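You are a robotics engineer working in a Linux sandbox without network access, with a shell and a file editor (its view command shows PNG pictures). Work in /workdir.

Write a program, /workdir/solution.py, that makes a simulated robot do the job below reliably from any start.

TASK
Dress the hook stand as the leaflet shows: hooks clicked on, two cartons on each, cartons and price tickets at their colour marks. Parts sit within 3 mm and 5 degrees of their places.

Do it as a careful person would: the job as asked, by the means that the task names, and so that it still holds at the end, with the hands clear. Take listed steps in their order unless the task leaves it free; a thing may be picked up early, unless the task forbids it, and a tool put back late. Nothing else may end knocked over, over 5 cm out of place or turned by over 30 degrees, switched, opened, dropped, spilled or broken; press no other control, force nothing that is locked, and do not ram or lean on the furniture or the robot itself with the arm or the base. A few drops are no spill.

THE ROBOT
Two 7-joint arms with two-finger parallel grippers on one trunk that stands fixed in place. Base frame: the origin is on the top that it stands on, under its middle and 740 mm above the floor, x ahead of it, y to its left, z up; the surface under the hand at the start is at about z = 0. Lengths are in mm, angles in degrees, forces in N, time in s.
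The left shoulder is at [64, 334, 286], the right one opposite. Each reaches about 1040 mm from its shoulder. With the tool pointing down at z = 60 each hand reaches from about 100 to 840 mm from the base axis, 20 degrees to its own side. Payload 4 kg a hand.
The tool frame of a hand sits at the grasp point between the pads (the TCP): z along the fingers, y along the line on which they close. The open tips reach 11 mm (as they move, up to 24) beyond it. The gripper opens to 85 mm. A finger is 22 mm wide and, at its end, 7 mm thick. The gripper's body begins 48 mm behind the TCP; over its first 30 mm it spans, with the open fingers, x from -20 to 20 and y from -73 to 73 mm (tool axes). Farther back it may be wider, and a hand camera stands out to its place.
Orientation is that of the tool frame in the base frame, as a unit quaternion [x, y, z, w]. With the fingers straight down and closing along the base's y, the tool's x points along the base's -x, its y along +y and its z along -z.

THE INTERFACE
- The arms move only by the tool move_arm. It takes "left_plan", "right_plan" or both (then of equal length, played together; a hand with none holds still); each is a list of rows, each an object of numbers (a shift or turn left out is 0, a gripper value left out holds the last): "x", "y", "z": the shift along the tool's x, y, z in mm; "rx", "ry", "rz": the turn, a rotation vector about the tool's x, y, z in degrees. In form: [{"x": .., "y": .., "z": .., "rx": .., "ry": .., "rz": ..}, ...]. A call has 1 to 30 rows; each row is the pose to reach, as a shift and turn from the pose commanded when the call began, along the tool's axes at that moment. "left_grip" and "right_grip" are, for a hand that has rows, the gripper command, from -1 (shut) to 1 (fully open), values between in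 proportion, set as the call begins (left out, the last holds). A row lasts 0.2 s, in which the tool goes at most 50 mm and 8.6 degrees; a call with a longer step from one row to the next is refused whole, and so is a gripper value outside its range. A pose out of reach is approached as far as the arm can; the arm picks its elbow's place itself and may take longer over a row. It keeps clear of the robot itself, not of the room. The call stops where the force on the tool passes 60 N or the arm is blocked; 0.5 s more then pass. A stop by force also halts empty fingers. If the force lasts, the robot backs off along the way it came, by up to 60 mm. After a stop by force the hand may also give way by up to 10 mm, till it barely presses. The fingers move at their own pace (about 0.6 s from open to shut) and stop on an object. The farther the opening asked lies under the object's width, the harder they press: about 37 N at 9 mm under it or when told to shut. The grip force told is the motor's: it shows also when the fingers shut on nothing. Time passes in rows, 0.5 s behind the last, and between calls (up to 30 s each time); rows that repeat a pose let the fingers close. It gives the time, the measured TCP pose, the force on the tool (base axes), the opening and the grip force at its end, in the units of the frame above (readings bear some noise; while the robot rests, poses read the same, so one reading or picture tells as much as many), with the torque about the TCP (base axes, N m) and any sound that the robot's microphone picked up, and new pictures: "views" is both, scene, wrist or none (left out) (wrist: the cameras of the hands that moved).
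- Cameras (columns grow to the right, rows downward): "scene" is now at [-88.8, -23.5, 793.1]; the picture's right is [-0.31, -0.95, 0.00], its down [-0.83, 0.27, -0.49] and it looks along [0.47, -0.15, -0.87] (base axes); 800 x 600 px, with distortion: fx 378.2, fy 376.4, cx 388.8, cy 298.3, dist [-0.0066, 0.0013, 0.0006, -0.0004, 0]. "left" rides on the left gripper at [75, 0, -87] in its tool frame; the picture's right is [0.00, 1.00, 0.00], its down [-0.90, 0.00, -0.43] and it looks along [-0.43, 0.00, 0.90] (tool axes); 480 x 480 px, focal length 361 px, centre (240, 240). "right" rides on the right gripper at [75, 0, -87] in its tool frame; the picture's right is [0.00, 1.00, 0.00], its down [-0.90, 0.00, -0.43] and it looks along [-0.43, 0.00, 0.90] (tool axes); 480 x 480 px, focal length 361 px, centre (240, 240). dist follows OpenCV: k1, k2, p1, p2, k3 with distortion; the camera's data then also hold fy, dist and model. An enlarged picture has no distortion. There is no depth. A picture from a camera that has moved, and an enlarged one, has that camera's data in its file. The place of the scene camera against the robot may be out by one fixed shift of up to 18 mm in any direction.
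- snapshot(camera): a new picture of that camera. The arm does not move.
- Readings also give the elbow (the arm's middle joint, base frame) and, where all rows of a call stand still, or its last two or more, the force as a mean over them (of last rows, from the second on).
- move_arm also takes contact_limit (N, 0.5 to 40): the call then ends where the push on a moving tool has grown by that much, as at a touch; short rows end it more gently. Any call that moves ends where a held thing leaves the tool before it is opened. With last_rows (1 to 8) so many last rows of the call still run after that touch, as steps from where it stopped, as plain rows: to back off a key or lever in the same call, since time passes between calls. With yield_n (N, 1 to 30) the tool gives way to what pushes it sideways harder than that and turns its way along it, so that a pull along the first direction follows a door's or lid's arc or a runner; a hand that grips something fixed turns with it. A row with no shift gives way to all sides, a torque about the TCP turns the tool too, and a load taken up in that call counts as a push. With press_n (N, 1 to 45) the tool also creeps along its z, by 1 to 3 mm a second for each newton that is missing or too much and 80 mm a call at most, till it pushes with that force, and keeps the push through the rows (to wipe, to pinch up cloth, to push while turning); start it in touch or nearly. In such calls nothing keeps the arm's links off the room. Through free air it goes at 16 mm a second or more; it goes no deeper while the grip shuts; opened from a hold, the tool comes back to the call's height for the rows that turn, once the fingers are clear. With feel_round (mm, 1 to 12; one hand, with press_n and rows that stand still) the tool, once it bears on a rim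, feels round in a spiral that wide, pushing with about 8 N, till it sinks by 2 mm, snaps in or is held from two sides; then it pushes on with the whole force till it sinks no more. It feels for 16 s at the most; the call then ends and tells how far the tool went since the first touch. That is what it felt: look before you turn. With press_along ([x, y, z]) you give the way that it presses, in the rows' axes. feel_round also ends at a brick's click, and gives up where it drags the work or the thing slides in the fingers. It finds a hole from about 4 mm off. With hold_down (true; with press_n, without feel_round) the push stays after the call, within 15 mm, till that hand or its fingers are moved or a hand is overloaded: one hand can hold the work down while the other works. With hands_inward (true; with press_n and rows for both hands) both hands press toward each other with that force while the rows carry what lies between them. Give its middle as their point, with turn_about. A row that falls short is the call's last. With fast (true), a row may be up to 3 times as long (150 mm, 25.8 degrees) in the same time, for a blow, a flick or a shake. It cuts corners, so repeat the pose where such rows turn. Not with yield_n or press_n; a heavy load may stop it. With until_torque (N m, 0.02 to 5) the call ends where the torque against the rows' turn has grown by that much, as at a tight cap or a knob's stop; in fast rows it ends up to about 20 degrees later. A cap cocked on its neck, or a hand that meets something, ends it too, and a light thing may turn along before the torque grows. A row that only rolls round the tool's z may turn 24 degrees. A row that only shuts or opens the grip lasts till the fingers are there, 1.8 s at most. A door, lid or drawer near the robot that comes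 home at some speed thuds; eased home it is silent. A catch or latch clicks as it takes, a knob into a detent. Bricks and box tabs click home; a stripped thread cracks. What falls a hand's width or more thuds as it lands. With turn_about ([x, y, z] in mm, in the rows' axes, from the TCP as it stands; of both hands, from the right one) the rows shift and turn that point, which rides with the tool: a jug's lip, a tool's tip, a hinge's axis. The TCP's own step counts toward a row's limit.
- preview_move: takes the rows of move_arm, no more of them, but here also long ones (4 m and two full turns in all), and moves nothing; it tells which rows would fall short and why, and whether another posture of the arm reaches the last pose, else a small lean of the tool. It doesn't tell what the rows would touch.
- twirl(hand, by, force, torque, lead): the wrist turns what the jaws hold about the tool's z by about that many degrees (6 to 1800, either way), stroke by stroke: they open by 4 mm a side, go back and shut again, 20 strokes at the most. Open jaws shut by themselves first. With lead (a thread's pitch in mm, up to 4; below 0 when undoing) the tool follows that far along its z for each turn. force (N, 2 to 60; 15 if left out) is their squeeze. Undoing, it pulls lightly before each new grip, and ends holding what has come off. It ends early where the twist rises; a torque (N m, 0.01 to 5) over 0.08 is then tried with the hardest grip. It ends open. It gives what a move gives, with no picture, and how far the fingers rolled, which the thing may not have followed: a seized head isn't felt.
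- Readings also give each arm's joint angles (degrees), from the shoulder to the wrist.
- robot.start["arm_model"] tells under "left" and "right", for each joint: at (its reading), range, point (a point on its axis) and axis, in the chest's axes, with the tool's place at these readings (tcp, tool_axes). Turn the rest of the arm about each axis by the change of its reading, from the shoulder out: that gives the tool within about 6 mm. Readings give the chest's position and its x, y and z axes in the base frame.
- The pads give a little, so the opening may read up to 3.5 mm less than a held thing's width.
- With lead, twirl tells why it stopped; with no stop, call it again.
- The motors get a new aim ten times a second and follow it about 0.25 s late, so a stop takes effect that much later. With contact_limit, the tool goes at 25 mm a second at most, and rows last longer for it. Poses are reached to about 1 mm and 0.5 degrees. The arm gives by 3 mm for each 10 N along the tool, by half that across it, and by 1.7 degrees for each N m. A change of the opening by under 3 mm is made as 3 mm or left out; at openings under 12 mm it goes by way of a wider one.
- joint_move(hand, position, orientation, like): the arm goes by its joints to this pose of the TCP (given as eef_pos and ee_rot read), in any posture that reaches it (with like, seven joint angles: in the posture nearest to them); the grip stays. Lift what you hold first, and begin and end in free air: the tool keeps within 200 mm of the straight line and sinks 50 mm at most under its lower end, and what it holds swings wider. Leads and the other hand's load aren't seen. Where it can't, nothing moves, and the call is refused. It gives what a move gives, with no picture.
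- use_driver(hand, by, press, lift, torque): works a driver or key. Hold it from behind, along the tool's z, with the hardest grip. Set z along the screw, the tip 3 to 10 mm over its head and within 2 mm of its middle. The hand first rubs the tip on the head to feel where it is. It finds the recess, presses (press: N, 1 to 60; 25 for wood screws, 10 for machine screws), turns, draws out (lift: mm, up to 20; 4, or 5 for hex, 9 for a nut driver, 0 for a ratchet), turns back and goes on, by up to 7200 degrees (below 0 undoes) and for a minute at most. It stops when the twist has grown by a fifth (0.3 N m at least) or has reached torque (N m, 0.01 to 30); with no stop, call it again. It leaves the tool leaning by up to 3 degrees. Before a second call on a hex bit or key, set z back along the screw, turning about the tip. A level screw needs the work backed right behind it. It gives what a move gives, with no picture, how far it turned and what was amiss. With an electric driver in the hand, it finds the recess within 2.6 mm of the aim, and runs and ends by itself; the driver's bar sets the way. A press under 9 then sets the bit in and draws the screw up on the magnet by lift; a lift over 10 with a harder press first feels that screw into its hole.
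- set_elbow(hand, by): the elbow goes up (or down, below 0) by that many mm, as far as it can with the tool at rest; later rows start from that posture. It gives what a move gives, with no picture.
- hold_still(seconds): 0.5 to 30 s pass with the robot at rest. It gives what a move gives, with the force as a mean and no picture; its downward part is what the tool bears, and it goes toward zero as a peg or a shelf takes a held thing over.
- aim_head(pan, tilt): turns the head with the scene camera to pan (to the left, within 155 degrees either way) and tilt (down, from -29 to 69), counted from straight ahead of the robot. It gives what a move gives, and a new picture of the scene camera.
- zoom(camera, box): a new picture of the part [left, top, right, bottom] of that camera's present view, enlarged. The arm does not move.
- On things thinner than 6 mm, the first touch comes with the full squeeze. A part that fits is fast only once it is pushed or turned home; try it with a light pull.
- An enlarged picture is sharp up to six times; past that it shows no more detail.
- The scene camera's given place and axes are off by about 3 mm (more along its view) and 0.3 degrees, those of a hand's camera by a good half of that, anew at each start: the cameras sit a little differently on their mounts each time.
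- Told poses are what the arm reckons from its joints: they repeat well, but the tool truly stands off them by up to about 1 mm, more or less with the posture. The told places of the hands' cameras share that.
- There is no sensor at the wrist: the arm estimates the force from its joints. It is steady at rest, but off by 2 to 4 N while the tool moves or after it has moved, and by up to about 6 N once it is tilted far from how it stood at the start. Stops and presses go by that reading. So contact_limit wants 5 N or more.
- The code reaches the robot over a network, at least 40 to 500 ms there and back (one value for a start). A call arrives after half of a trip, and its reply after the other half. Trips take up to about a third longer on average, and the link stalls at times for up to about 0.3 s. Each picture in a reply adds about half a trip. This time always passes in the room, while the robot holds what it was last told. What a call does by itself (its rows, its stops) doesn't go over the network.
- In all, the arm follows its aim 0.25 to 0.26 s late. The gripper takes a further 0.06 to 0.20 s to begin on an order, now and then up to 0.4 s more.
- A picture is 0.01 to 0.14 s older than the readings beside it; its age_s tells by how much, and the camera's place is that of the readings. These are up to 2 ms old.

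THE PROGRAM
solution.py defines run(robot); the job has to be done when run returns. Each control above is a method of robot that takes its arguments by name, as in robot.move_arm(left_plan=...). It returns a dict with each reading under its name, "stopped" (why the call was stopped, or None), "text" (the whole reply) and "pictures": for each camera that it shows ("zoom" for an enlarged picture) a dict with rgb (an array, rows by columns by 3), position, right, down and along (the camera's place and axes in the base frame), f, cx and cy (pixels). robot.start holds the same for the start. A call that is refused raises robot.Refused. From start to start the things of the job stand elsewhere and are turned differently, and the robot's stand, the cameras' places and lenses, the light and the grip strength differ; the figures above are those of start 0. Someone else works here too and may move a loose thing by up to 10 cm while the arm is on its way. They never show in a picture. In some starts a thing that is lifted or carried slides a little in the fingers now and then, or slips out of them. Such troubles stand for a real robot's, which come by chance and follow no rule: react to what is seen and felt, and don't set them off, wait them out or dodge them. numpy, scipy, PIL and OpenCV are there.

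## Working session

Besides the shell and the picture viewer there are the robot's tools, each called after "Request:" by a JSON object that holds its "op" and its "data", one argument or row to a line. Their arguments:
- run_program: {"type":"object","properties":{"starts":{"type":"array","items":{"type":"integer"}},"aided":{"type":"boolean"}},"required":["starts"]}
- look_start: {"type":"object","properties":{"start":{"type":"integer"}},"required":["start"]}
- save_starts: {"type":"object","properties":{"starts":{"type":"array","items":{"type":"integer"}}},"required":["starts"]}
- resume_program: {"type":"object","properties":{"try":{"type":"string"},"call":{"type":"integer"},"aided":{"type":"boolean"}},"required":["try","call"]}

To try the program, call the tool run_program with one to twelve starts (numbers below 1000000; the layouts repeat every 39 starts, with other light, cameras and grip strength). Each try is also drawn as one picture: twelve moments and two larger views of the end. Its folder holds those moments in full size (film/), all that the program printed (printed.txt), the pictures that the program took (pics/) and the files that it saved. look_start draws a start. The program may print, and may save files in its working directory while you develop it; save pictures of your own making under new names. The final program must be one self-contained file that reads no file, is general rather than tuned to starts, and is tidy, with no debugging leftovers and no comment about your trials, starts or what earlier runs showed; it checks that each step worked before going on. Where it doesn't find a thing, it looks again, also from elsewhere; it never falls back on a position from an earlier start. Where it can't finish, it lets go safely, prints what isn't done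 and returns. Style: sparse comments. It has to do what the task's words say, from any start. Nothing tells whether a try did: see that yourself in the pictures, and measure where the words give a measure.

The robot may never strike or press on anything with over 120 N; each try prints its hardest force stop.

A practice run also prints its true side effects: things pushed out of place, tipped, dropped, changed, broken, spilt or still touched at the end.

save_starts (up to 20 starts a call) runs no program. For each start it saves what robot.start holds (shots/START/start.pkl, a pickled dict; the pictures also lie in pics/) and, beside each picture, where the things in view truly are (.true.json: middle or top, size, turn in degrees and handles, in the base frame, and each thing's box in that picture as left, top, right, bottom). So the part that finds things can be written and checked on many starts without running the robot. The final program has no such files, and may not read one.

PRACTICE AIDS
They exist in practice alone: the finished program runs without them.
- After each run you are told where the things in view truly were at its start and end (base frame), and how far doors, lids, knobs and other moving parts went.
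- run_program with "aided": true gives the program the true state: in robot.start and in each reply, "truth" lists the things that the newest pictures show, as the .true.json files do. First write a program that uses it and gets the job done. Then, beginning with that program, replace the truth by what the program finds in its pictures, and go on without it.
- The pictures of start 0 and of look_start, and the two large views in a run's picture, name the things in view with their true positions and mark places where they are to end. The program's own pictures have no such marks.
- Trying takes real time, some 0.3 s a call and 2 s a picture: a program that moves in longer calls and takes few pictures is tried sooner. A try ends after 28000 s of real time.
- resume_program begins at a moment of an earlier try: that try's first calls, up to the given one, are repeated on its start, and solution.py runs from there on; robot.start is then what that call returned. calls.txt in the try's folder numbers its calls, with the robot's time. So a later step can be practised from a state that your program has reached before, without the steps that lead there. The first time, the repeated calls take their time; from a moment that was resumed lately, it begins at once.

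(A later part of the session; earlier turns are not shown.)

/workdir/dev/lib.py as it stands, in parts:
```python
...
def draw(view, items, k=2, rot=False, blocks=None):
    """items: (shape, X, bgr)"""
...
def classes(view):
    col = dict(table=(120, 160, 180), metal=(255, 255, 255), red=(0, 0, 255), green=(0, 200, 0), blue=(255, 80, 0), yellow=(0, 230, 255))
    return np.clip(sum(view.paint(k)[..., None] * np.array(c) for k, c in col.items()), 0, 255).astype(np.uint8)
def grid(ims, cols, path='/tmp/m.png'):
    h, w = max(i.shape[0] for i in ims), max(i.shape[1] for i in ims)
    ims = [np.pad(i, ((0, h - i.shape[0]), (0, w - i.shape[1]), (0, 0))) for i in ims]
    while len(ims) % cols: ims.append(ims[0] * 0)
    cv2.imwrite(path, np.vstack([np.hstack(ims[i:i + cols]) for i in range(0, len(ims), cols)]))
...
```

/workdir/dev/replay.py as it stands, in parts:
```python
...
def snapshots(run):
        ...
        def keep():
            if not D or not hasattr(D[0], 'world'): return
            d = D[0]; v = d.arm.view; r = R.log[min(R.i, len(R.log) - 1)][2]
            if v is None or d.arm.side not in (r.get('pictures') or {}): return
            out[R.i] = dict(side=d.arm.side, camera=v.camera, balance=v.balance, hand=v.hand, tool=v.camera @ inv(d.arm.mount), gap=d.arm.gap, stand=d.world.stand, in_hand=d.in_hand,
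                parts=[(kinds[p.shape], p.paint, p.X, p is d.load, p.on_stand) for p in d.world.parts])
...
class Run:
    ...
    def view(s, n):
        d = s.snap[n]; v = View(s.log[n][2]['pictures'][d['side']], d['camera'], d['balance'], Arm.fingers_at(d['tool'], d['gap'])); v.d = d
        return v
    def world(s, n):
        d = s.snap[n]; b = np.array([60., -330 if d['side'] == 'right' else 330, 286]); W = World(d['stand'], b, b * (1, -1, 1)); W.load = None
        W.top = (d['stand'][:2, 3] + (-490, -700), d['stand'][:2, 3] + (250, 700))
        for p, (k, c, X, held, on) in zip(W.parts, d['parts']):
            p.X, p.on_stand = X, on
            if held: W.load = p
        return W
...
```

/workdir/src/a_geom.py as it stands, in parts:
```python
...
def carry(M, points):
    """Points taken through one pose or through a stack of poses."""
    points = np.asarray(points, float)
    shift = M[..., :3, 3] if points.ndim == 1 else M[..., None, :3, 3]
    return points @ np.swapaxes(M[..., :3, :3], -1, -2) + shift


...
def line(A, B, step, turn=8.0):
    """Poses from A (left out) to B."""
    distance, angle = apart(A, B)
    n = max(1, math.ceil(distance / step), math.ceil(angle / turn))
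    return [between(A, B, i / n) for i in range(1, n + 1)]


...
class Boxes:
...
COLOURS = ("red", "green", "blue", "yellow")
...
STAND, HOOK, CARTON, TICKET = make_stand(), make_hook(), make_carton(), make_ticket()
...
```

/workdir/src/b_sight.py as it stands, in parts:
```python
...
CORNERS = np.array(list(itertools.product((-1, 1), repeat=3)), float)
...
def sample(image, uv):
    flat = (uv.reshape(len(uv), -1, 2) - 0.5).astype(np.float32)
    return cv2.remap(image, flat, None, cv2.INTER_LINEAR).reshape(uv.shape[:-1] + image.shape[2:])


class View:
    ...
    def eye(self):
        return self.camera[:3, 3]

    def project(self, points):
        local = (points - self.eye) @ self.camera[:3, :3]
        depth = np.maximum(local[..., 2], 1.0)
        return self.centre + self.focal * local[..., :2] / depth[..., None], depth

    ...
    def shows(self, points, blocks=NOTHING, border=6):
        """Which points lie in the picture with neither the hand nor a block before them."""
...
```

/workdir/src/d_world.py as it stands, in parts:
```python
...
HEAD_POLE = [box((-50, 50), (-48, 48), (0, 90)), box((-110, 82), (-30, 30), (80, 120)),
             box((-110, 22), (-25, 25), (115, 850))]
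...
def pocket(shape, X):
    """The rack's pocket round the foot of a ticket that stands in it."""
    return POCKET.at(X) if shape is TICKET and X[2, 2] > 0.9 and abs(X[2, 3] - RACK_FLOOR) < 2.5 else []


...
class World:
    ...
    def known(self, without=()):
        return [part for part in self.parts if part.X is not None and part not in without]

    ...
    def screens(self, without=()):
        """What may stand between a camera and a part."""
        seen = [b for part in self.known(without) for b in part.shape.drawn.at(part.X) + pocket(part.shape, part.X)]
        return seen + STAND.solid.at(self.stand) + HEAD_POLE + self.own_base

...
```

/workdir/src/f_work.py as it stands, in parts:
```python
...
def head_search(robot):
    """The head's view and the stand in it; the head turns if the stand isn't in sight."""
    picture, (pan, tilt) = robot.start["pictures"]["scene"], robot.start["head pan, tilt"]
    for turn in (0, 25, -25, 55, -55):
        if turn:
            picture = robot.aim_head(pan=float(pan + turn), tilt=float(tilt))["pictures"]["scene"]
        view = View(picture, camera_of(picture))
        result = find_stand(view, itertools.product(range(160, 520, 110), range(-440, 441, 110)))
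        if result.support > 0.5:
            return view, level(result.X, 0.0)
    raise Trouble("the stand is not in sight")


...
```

View /tmp/m.png

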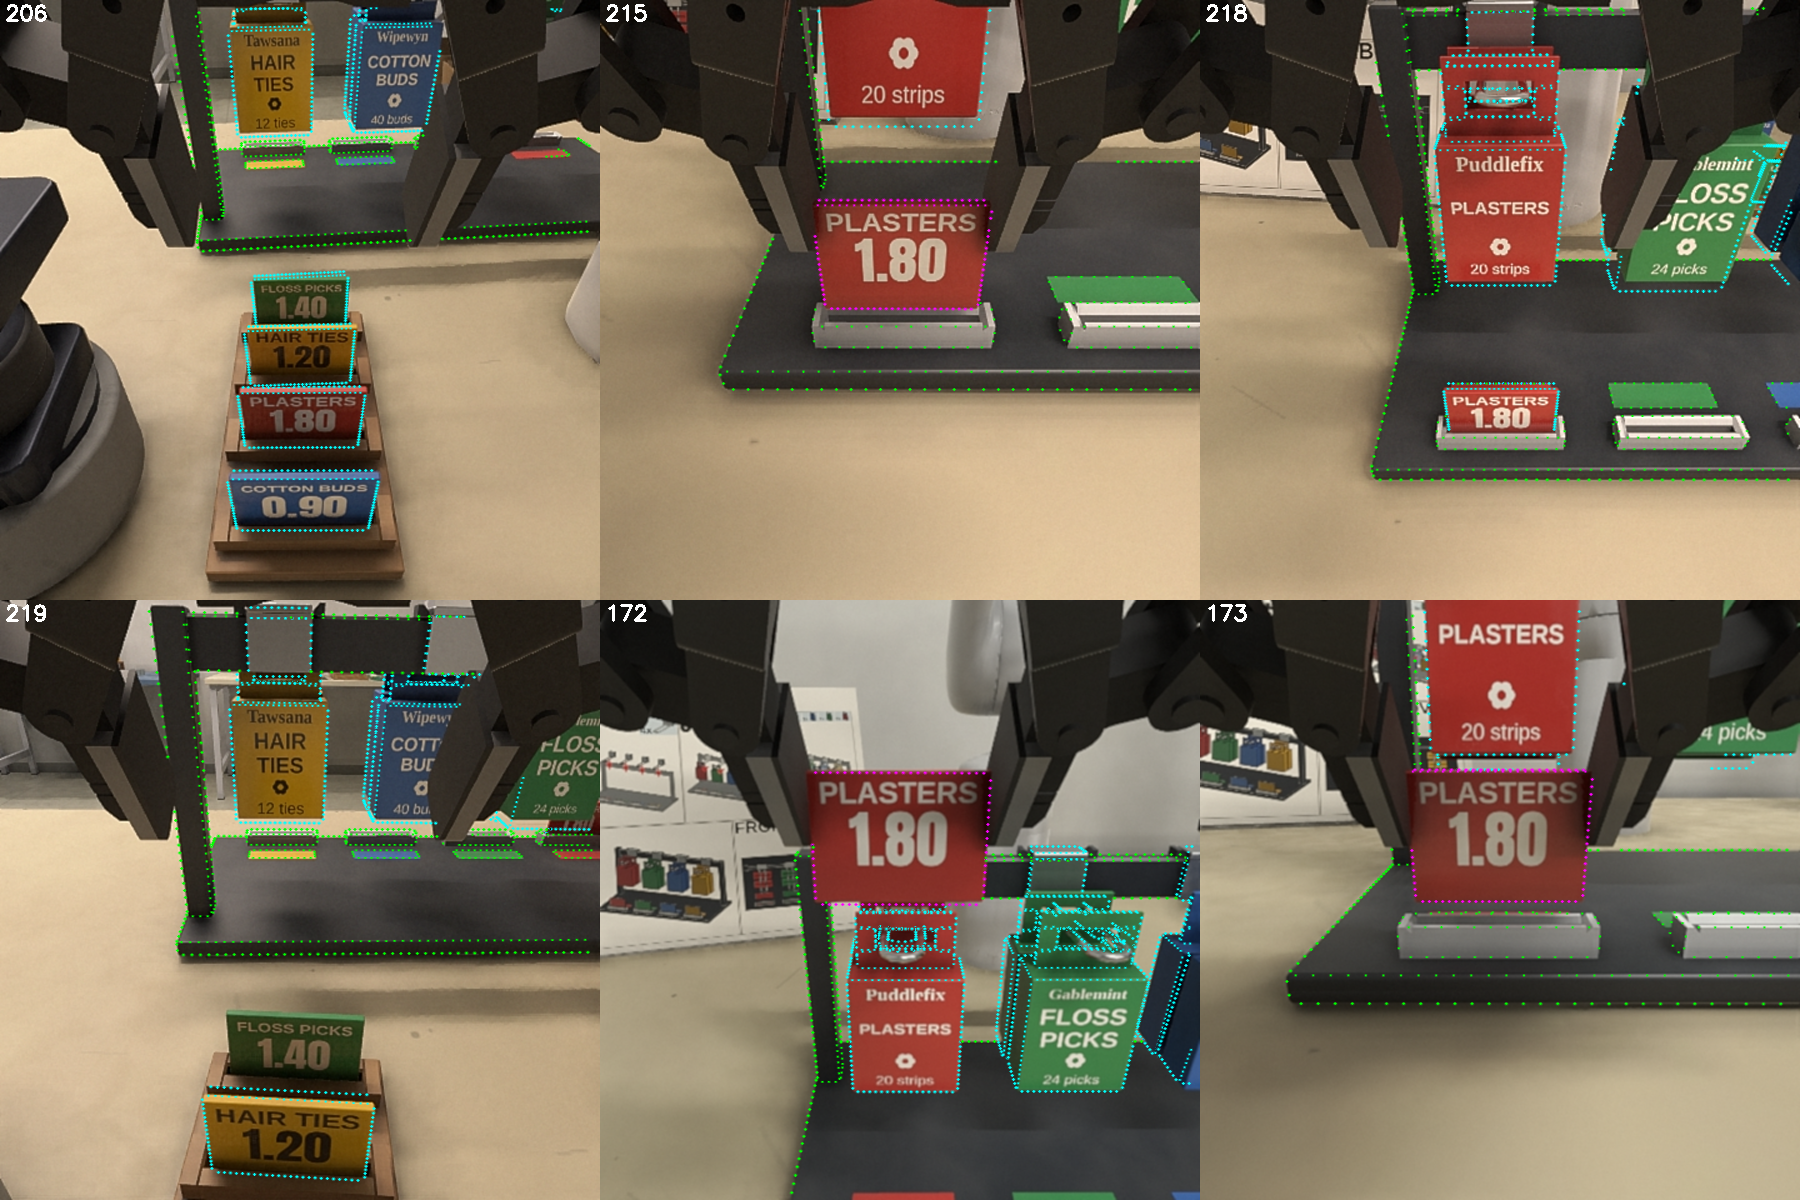

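```bash
cd /workdir && grep -n "lost\|gone\|TROUBLE" runs/013_start[0-3]/trace.txt | cut -c1-150 | head -20; grep "found\|hunt\|take" runs/013_start3/trace.txt | cut -c1-140; cat /tmp/t4.py; cat /tmp/t3.py
```

```text
runs/013_start0/trace.txt:242:[173  400.6] TROUBLE the stand is not where it was
runs/013_start1/trace.txt:218:[146  388.7] TROUBLE the part won't line up
runs/013_start2/trace.txt:287:[219  557.9] TROUBLE the part is not as it seemed
runs/013_start2/trace.txt:298:[223  576.4] TROUBLE the part is not as it seemed
runs/013_start2/trace.txt:309:[227  588.6] TROUBLE the part is not as it seemed
runs/013_start2/trace.txt:318:[229  594.6] TROUBLE no clear way
runs/013_start2/trace.txt:321:[229  594.6] TROUBLE no clear way
runs/013_start2/trace.txt:324:[229  594.6] TROUBLE no clear way
runs/013_start3/trace.txt:85:[ 57  156.1] TROUBLE there is no way to take the part
runs/013_start3/trace.txt:87:[ 57  156.1] TROUBLE there is no way to take the part
runs/013_start3/trace.txt:89:[ 57  156.1] TROUBLE there is no way to take the part
runs/013_start3/trace.txt:91:[ 57  156.1] TROUBLE there is no way to take the part
runs/013_start3/trace.txt:93:[ 57  156.1] TROUBLE there is no way to take the part
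runs/013_start3/trace.txt:95:[ 57  156.1] TROUBLE there is no way to take the part
[  4   23.0]   found 168 red [152.3, -138.9, 7.7, 168.0, -0.3, 0.8] [ 0.81 91.    0.79]
[  4   23.0]   found 168 yellow [187.5, -146.5, 7.6, 167.5, -0.1, -0.0] [  0.89 118.     0.99]
[  4   23.0]   found 284 metal [233.0, -535.9, -0.4, -16.0, 4.9, 0.1] [  0.88 242.     0.69]
[  4   23.0]   found 168 green [226.1, -156.2, 7.9, 168.0, -0.0, 0.1] [ 0.77 53.    0.68]
[  4   23.0]   found 284 metal [426.6, -555.2, 0.6, 13.9, 5.0, 0.1] [  0.73 263.     0.29]
[  5   29.8] hunt [  80. -100.   20.] 5
[  7   41.7]   found 372 green [293.5, -653.5, -0.3, 105.6, -0.0, 0.1] [  1.   104.     0.99]
[  7   41.7]   found 284 metal [92.5, -483.5, 0.4, -8.3, 4.9, 0.2] [  0.94 170.     0.59]
[  7   41.7] hunt [  60. -500.   20.] 7
[  8   46.5]   found 372 red [427.2, -607.1, -0.2, 111.3, -0.5, -0.1] [ 0.91 79.    0.97]
[  8   46.5]   found 372 blue [415.9, -729.8, -0.2, 100.9, -0.2, -0.2] [ 0.98 47.    1.  ]
[  8   46.5]   found 372 yellow [350.6, -576.9, -0.5, 0.6, -0.0, 0.2] [  0.95 148.     0.99]
[  8   46.5] hunt [ 300. -680.   20.] 10
[ 10   55.9]   found 372 red [235.6, 53.3, -0.8, 24.5, 0.3, 0.1] [  0.97 135.     0.96]
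[ 10   55.9]   found 372 green [480.3, 64.8, -0.2, 169.2, 0.0, 0.1] [ 0.96 48.    0.9 ]
[ 10   55.9]   found 372 blue [298.6, 74.6, -0.9, 21.0, -0.2, 0.1] [  0.92 108.     0.85]
[ 10   55.9]   found 372 yellow [456.7, 181.8, -0.2, 70.8, 0.0, 0.1] [ 0.98 95.    1.  ]
[ 10   55.9]   found 284 metal [337.2, -16.8, 1.5, -29.3, 5.1, -0.3] [  0.9  298.     0.73]
[ 10   55.9] hunt [400.  80.  20.] 15
[ 12   65.2] hunt [  40. -720.   20.] 15
[ 15   76.7] hunt [-20. 220.  20.] 15
[ 15   76.7] take metal [337.2, -16.8, 1.5, -29.3, 5.1, -0.3] worth 24.0 lean [0.0, 20.0, 180.0] 52 None
[ 29  107.3] take metal [233.0, -536.2, -0.4, -15.9, 4.9, 0.1] worth 21.5 lean [0.0, 7.5, 180.0] 52 None
[ 35  120.4]   found 168 blue [117.4, -130.5, 7.7, 168.2, -0.0, 0.3] [ 0.91 54.    0.78]
[ 43  131.8] take metal [426.6, -555.2, 0.6, 13.9, 5.0, 0.1] worth 10.8 lean [0.0, 32.5, 180.0] 40 None
[ 57  156.1] TROUBLE there is no way to take the part
[ 57  156.1] TROUBLE there is no way to take the part
[ 57  156.1] TROUBLE there is no way to take the part
[ 57  156.1] TROUBLE there is no way to take the part
[ 57  156.1] TROUBLE there is no way to take the part
[ 57  156.1] TROUBLE there is no way to take the part
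__name__='x'; exec(open('/tmp/t3.py').read())
NAMES_=['J1','J2','J4lo','J4hi','J5','J6lo','J6hi','J7','out']
def why(W,reach,p,tool,gap):
    P=Planner(reach,W,[p]); q,room,_=reach.solve(tool); q=q[0]
    balls=hand_balls(gap); way=np.array([tool,*line(tool,P.hover(tool,balls),15)])
    if reach.room(way)<0:
        q=reach.solve(way)[0][reach.solve(way)[1].argmin()]
        r=[150-abs(q[0]),q[1]+30,(q[3]-18)/2,(141.5-q[3])*2,110-abs(q[4]),q[5]-14,(112-q[5])*1.5,(160-abs(q[6]))/2,reach.room(way)+.01]
        return f'{NAMES_[int(np.argmin(r))]}{reach.room(way):.0f}'
    groups=dict(st=STAND.solid.at(W.stand),pole=HEAD_POLE,base=W.own_base,room=W.room,tab=[TABLE])
    for o in W.known([p]): groups.setdefault(KIND[o.shape][:2],[]).extend(o.boxes())
    g={k:Boxes(v).clearance(carry(way,balls[:,:3]),balls[:,3]) for k,v in groups.items()}
    g['link']=P.tall.clearance(reach.links(way),52.)
    k=min(g,key=g.get); return f'{k}{g[k]:.0f}'
for n in (0,3,4,7,10,11,12,16,22):
    W,reach=world_of(n)
    for job in jobs_for(COLOURS):
        c=[p for p in W.known() if p.shape is job.shape and p.paint==job.paint and p.on_stand is None]
        if not c: continue
        plans=[(Planner(reach,W,[p]).choose(p,job),p) for p in c]
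        ok=[x for x in plans if x[0]]
        if not ok:
            p=c[0]; print(n,job.name,six(inv(W.stand)@p.X)[:4])
            for tw in p.shape.twins:
              for back in (0,1):
                print('    ',back,' '.join(why(W,reach,p,p.X@tw@h.tool,h.width+10) for h in FITTING[p.shape][back::4]))
        else: pl,p=max(ok,key=lambda x:x[0][0])
        p.on_stand=job.goal; W.set_stand(W.stand)
W,reach=world_of(0)
for job in jobs_for(COLOURS):
    p=next(p for p in W.known() if p.shape is job.shape and p.paint==job.paint and p.on_stand is None)
    if 'green' in job.name:
        for back in (0,1): print(job.name,back,[round(Planner(reach,W,[p]).fitting(job,h),1) for h in FITTING[p.shape][back::2]])
    p.on_stand=job.goal; W.set_stand(W.stand)
import sys,time; sys.path.insert(0,'/workdir/dev')
from lib import *
KIND={HOOK:'hook',CARTON:'carton',TICKET:'ticket'}; SH={v:k for k,v in KIND.items()}
print(six(hanging(27.3,0)),six(hanging(55.3,0)))
def world_of(n):
    st=start(n); T=truth(n)
    S=pose(*json.load(open('/workdir/dev/stands.json'))[str(n)])
    side='left' if S[1,3]>0 else 'right'
    reach=Reach(st['arm_model'][side],np.array(st['chest position'])); b=reach.shoulder
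    W=World(S,b,b*(1,-1,1)); W.top=(S[:2,3]+(-490,-700),S[:2,3]+(250,700))
    low,high=W.top; far,tall=3000,(-100,2000)
    W.room=[box((-far, low[0]), (-far, far), tall), box((-far, far), (-far, low[1] - 170), tall),box((-far, far), (high[1] + 170, far), tall)]
    W.bare[:]=(W.depth_on_top(GRID)>0)&~((GRID[...,0]<S[0,3]-130)&(GRID[...,1]<S[1,3]-250))
    for k,c,X in T:
        if k in SH:
            p=next((p for p in W.parts if p.shape is SH[k] and p.paint==c and p.X is None),None)
            if p: p.X=X
    return W,reach
if __name__=='__main__':
  for n in range(26):
    W,reach=world_of(n); out=[]; t=time.time()
    for job in jobs_for(COLOURS):
        c=[p for p in W.known() if p.shape is job.shape and p.paint==job.paint and p.on_stand is None]
        if not c: out.append('?'); continue
        plans=[Planner(reach,W,[p]).direct(p,p.X,job) for p in c]
        ok=[x for x in plans if x and x.worth>10]
        if not ok: ok=[x for x in (Planner(reach,W,[p]).plan(p,job) for p in c) if x]
        if not ok: p=c[0]; out.append(f'NONE({job.name[:9]} {six(p.X)[:4]})')
        else:
            pl=max(ok,key=lambda x:x.worth); p=pl.part; out.append(f'{pl.worth:.0f}' if pl.spot is None else f'S{(pl.worth+14)/2:.0f}/{pl.hold.width:.0f}')
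        p.on_stand=job.goal; W.set_stand(W.stand)
    print(n,six(W.stand)[:2],round(time.time()-t),' '.join(out),flush=True)
```

View /workdir/runs/013_start3/film.png

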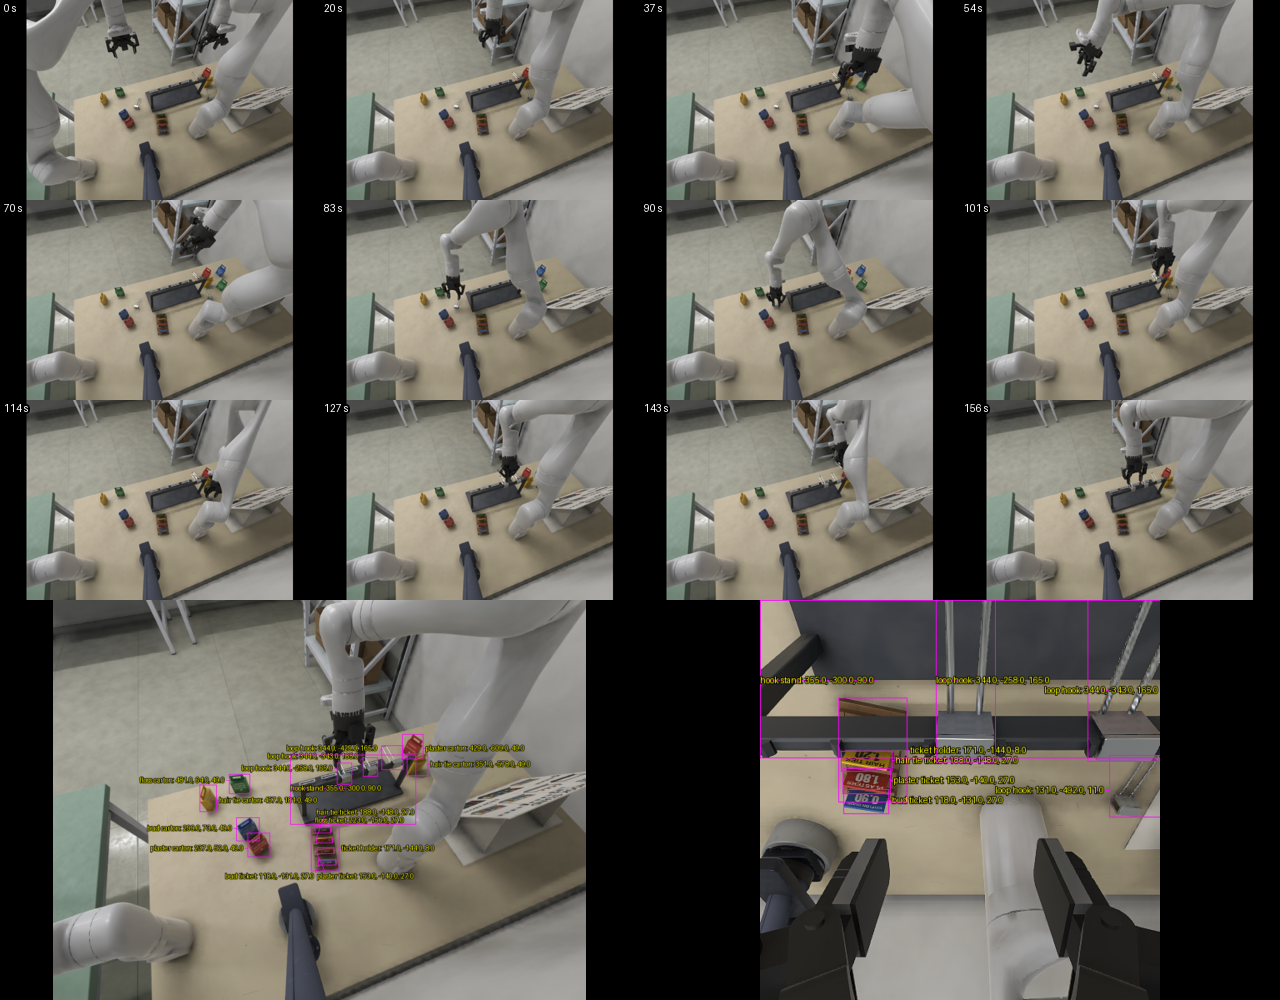

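```bash
cd /workdir && cat > /tmp/pole.py <<'E'
import sys; sys.path.insert(0,'/workdir/dev')
from replay import *
def wire(v,im,boxes,k,col=(0,255,0)):
    for F,h in boxes:
        P=carry(F,CORNERS*h)
        for i in range(8):
            for j in range(i):
                if np.abs(CORNERS[i]-CORNERS[j]).sum()==2:
                    s=np.linspace(0,1,60)[:,None]; uv,d=v.project(P[i]+s*(P[j]-P[i]))
                    for p in uv[d>30]*k: cv2.circle(im,(int(np.clip(p[0],-9,2000)),int(np.clip(p[1],-9,2000))),1,col,-1)
    return im
if __name__=='__main__':
  ims=[]
  for run in ('013_start2','013_start3','013_start0','013_start1'):
    r=Run(run); print(run, r.log[0][2]['head pan, tilt'], r.log[0][2]['pictures']['scene']['position'])
    c=[]
    for n in r.snap:
        v=r.view(n); P=np.array([[0,0,0],[0,0,200],[80,0,100.],[-60,0,100]])
        if v.shows(P,border=30).all(): c.append((np.linalg.norm(v.eye-(0,0,80)),n))
    for d,n in sorted(c)[:3 if run[-1] in '23' else 1]:
        v=r.view(n); im=wire(v,draw(v,[],.94),HEAD_POLE,.94); im=im[::-1,::-1].copy(); cv2.putText(im,f'{run[-1]}:{n} {v.eye.round()}',(5,20),0,.6,(0,0,255),2); ims.append(im)
  grid(ims,4)
E
python3 /tmp/pole.py
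```

```text
013_start2 [-20.6, 68.8] [-101.6  -22.1  783.2]
left: ['hook at the yellow mark', 'back red carton', 'back green carton', 'back blue carton', 'back yellow carton', 'front red carton', 'front green carton', 'front blue carton', 'front yellow carton', 'red ticket', 'green ticket', 'blue ticket', 'yellow ticket']
013_start3 [-19.3, 59.9] [-88.4 -25.  794. ]
013_start0 [-18.2, 60.5] [-88.8 -23.5 793.1]
013_start1 [-23.4, 61.3] [-92.3 -29.3 792. ]
```

View /tmp/m.png

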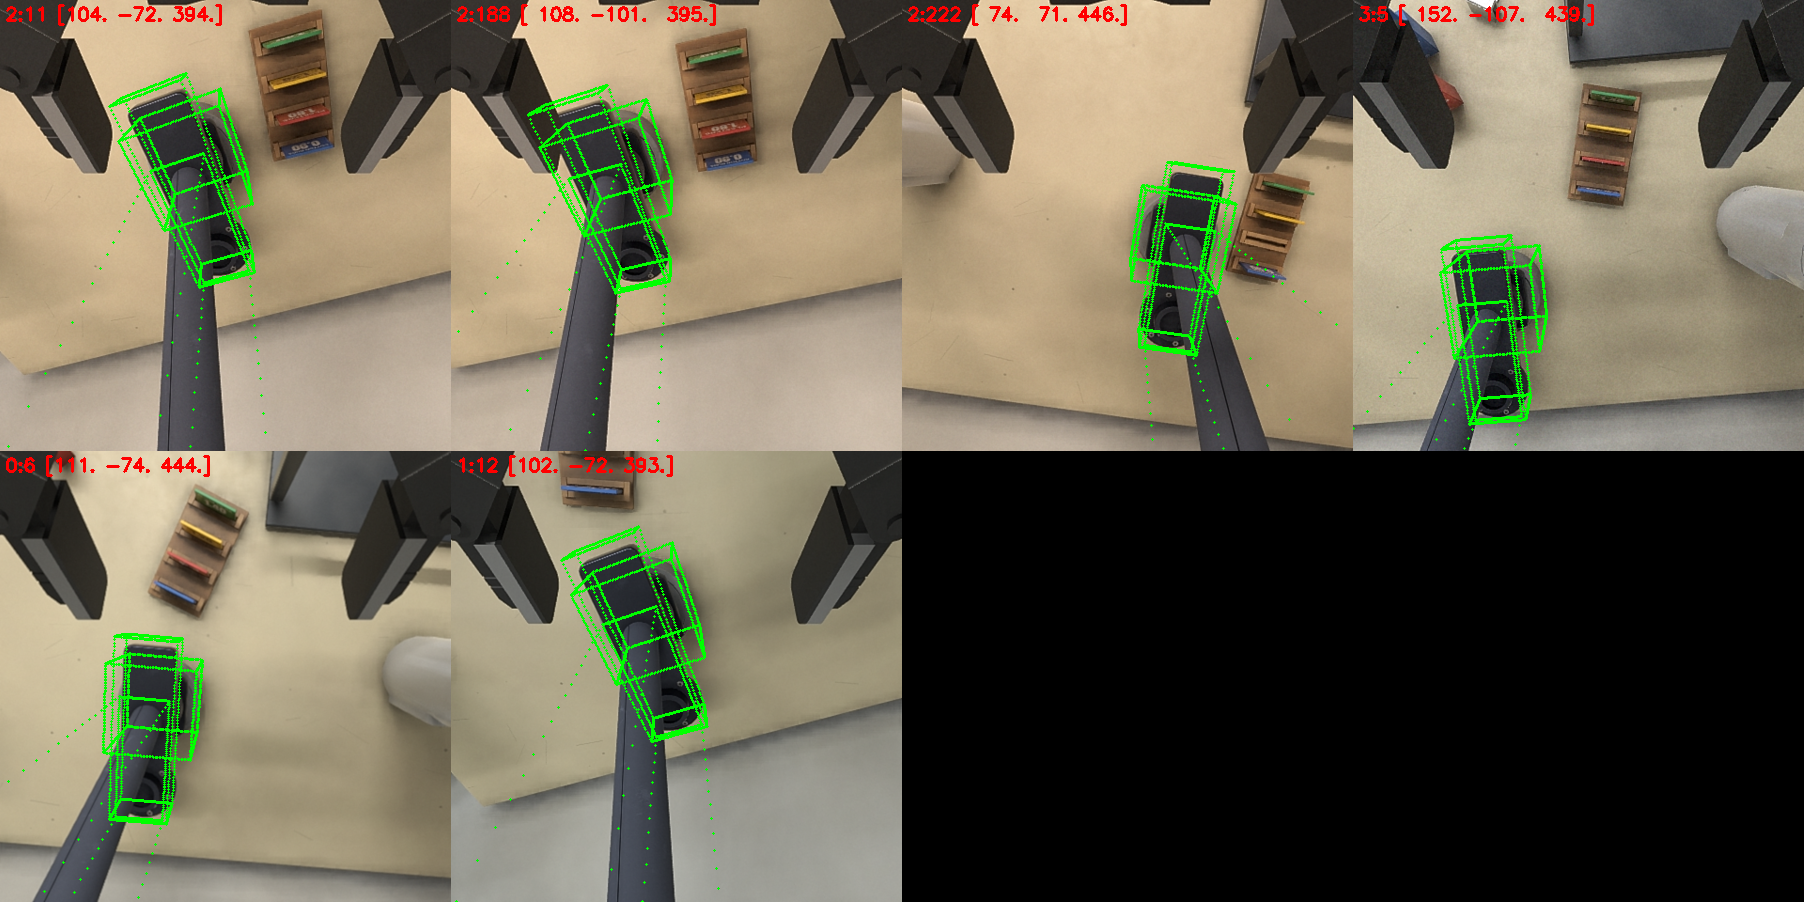

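```bash
cd /workdir && python3 -c "
import sys; sys.path.insert(0,'dev')
from replay import *
r=Run('013_start2'); q=Run('013_start0')
ims=[]
for R,n in ((r,219),(r,206),(q,173)):
    v=R.view(n); ims+=[draw(v,[],1.1)[::-1,::-1], cv2.resize(classes(v),None,fx=1.1,fy=1.1)[::-1,::-1]]
grid(ims[::2]+ims[1::2],3)
v=r.view(219); print(v.balance)
for y in range(335,385,6): 
    p=(479-y,479-190); print(y,v.rgb[p], np.round([v.u[p],v.v[p],v.light[p]],2), round(math.degrees(math.atan2(v.v[p],v.u[p]))))
"
```

```text
[ 0.1311338  -0.22153187  5.194174  ]
335 [44. 58. 23.] [-0.36 -0.56 -1.05] -123
341 [96. 88. 58.] [-0.06 -0.2  -0.71] -106
347 [41. 54. 21.] [-0.37 -0.62 -1.12] -121
353 [46. 56. 23.] [-0.31 -0.55 -1.09] -119
359 [47. 56. 23.] [-0.29 -0.56 -1.11] -117
365 [45. 50. 21.] [-0.25 -0.55 -1.19] -114
371 [32. 38. 14.] [-0.28 -0.64 -1.49] -114
377 [14. 16.  4.] [-0.24 -0.78 -2.22] -107
383 [84. 66. 49.] [ 0.12 -0.06 -0.95] -26
```

View /tmp/m.png

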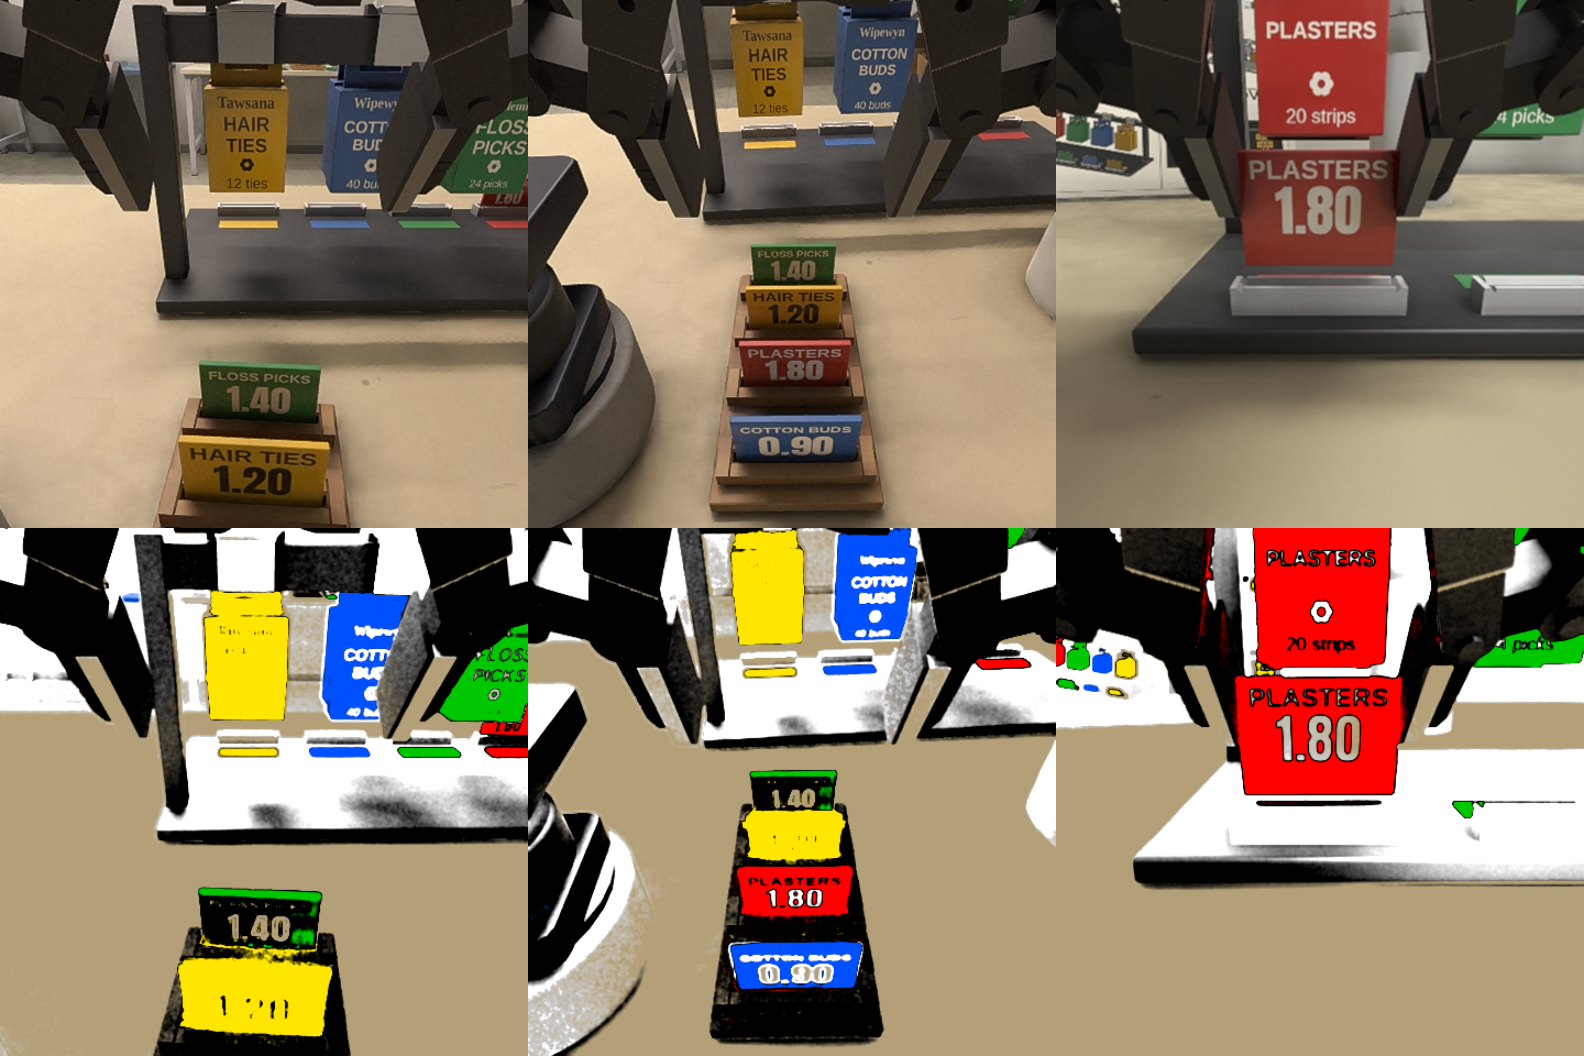

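```bash
cd /workdir && cat > /tmp/hue.py <<'E'
import sys; sys.path.insert(0,'/workdir/dev')
from replay import *
H={c:np.zeros((150,150)) for c in COLOURS+('metal',)}
for run in ('013_start0','013_start1','013_start2','013_start3'):
    r=Run(run)
    for n in list(r.snap)[::2]:
        v,W=r.view(n),r.world(n)
        for p in W.known():
            if np.linalg.norm(p.middle-v.eye)>520: continue
            P=carry(p.X,p.shape.inner); P=P[v.shows(P,Boxes(W.screens([p])+pocket(p.shape,p.X)))]
            if not len(P): continue
            uv=v.project(P)[0]; a,b=sample(v.u,uv),sample(v.v,uv)
            H[p.paint]+=np.histogram2d(b,a,bins=150,range=[[-1.8,1.8]]*2)[0]*(3 if p.shape is TICKET else 1)
col=dict(red=(0,0,255),green=(0,220,0),blue=(255,100,0),yellow=(0,220,255),metal=(255,255,255))
im=np.clip(sum((np.log1p(H[c])/np.log1p(H[c].max()))[...,None]*np.array(col[c]) for c in COLOURS),0,255).astype(np.uint8)
im=cv2.resize(im,None,fx=6,fy=6,interpolation=cv2.INTER_NEAREST)
for a in range(-180,180,15):
    e=(int(450+430*np.cos(np.radians(a))),int(450+430*np.sin(np.radians(a)))); cv2.line(im,(450,450),e,(90,90,90),1); cv2.putText(im,str(a),(e[0]-15,e[1]),0,.45,(255,255,255))
for q in (.25,.5,1): cv2.circle(im,(450,450),int(q*250),(90,90,90))
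cv2.imwrite('/tmp/m.png',im)
E
python3 /tmp/hue.py
```

```text
(no output)
```

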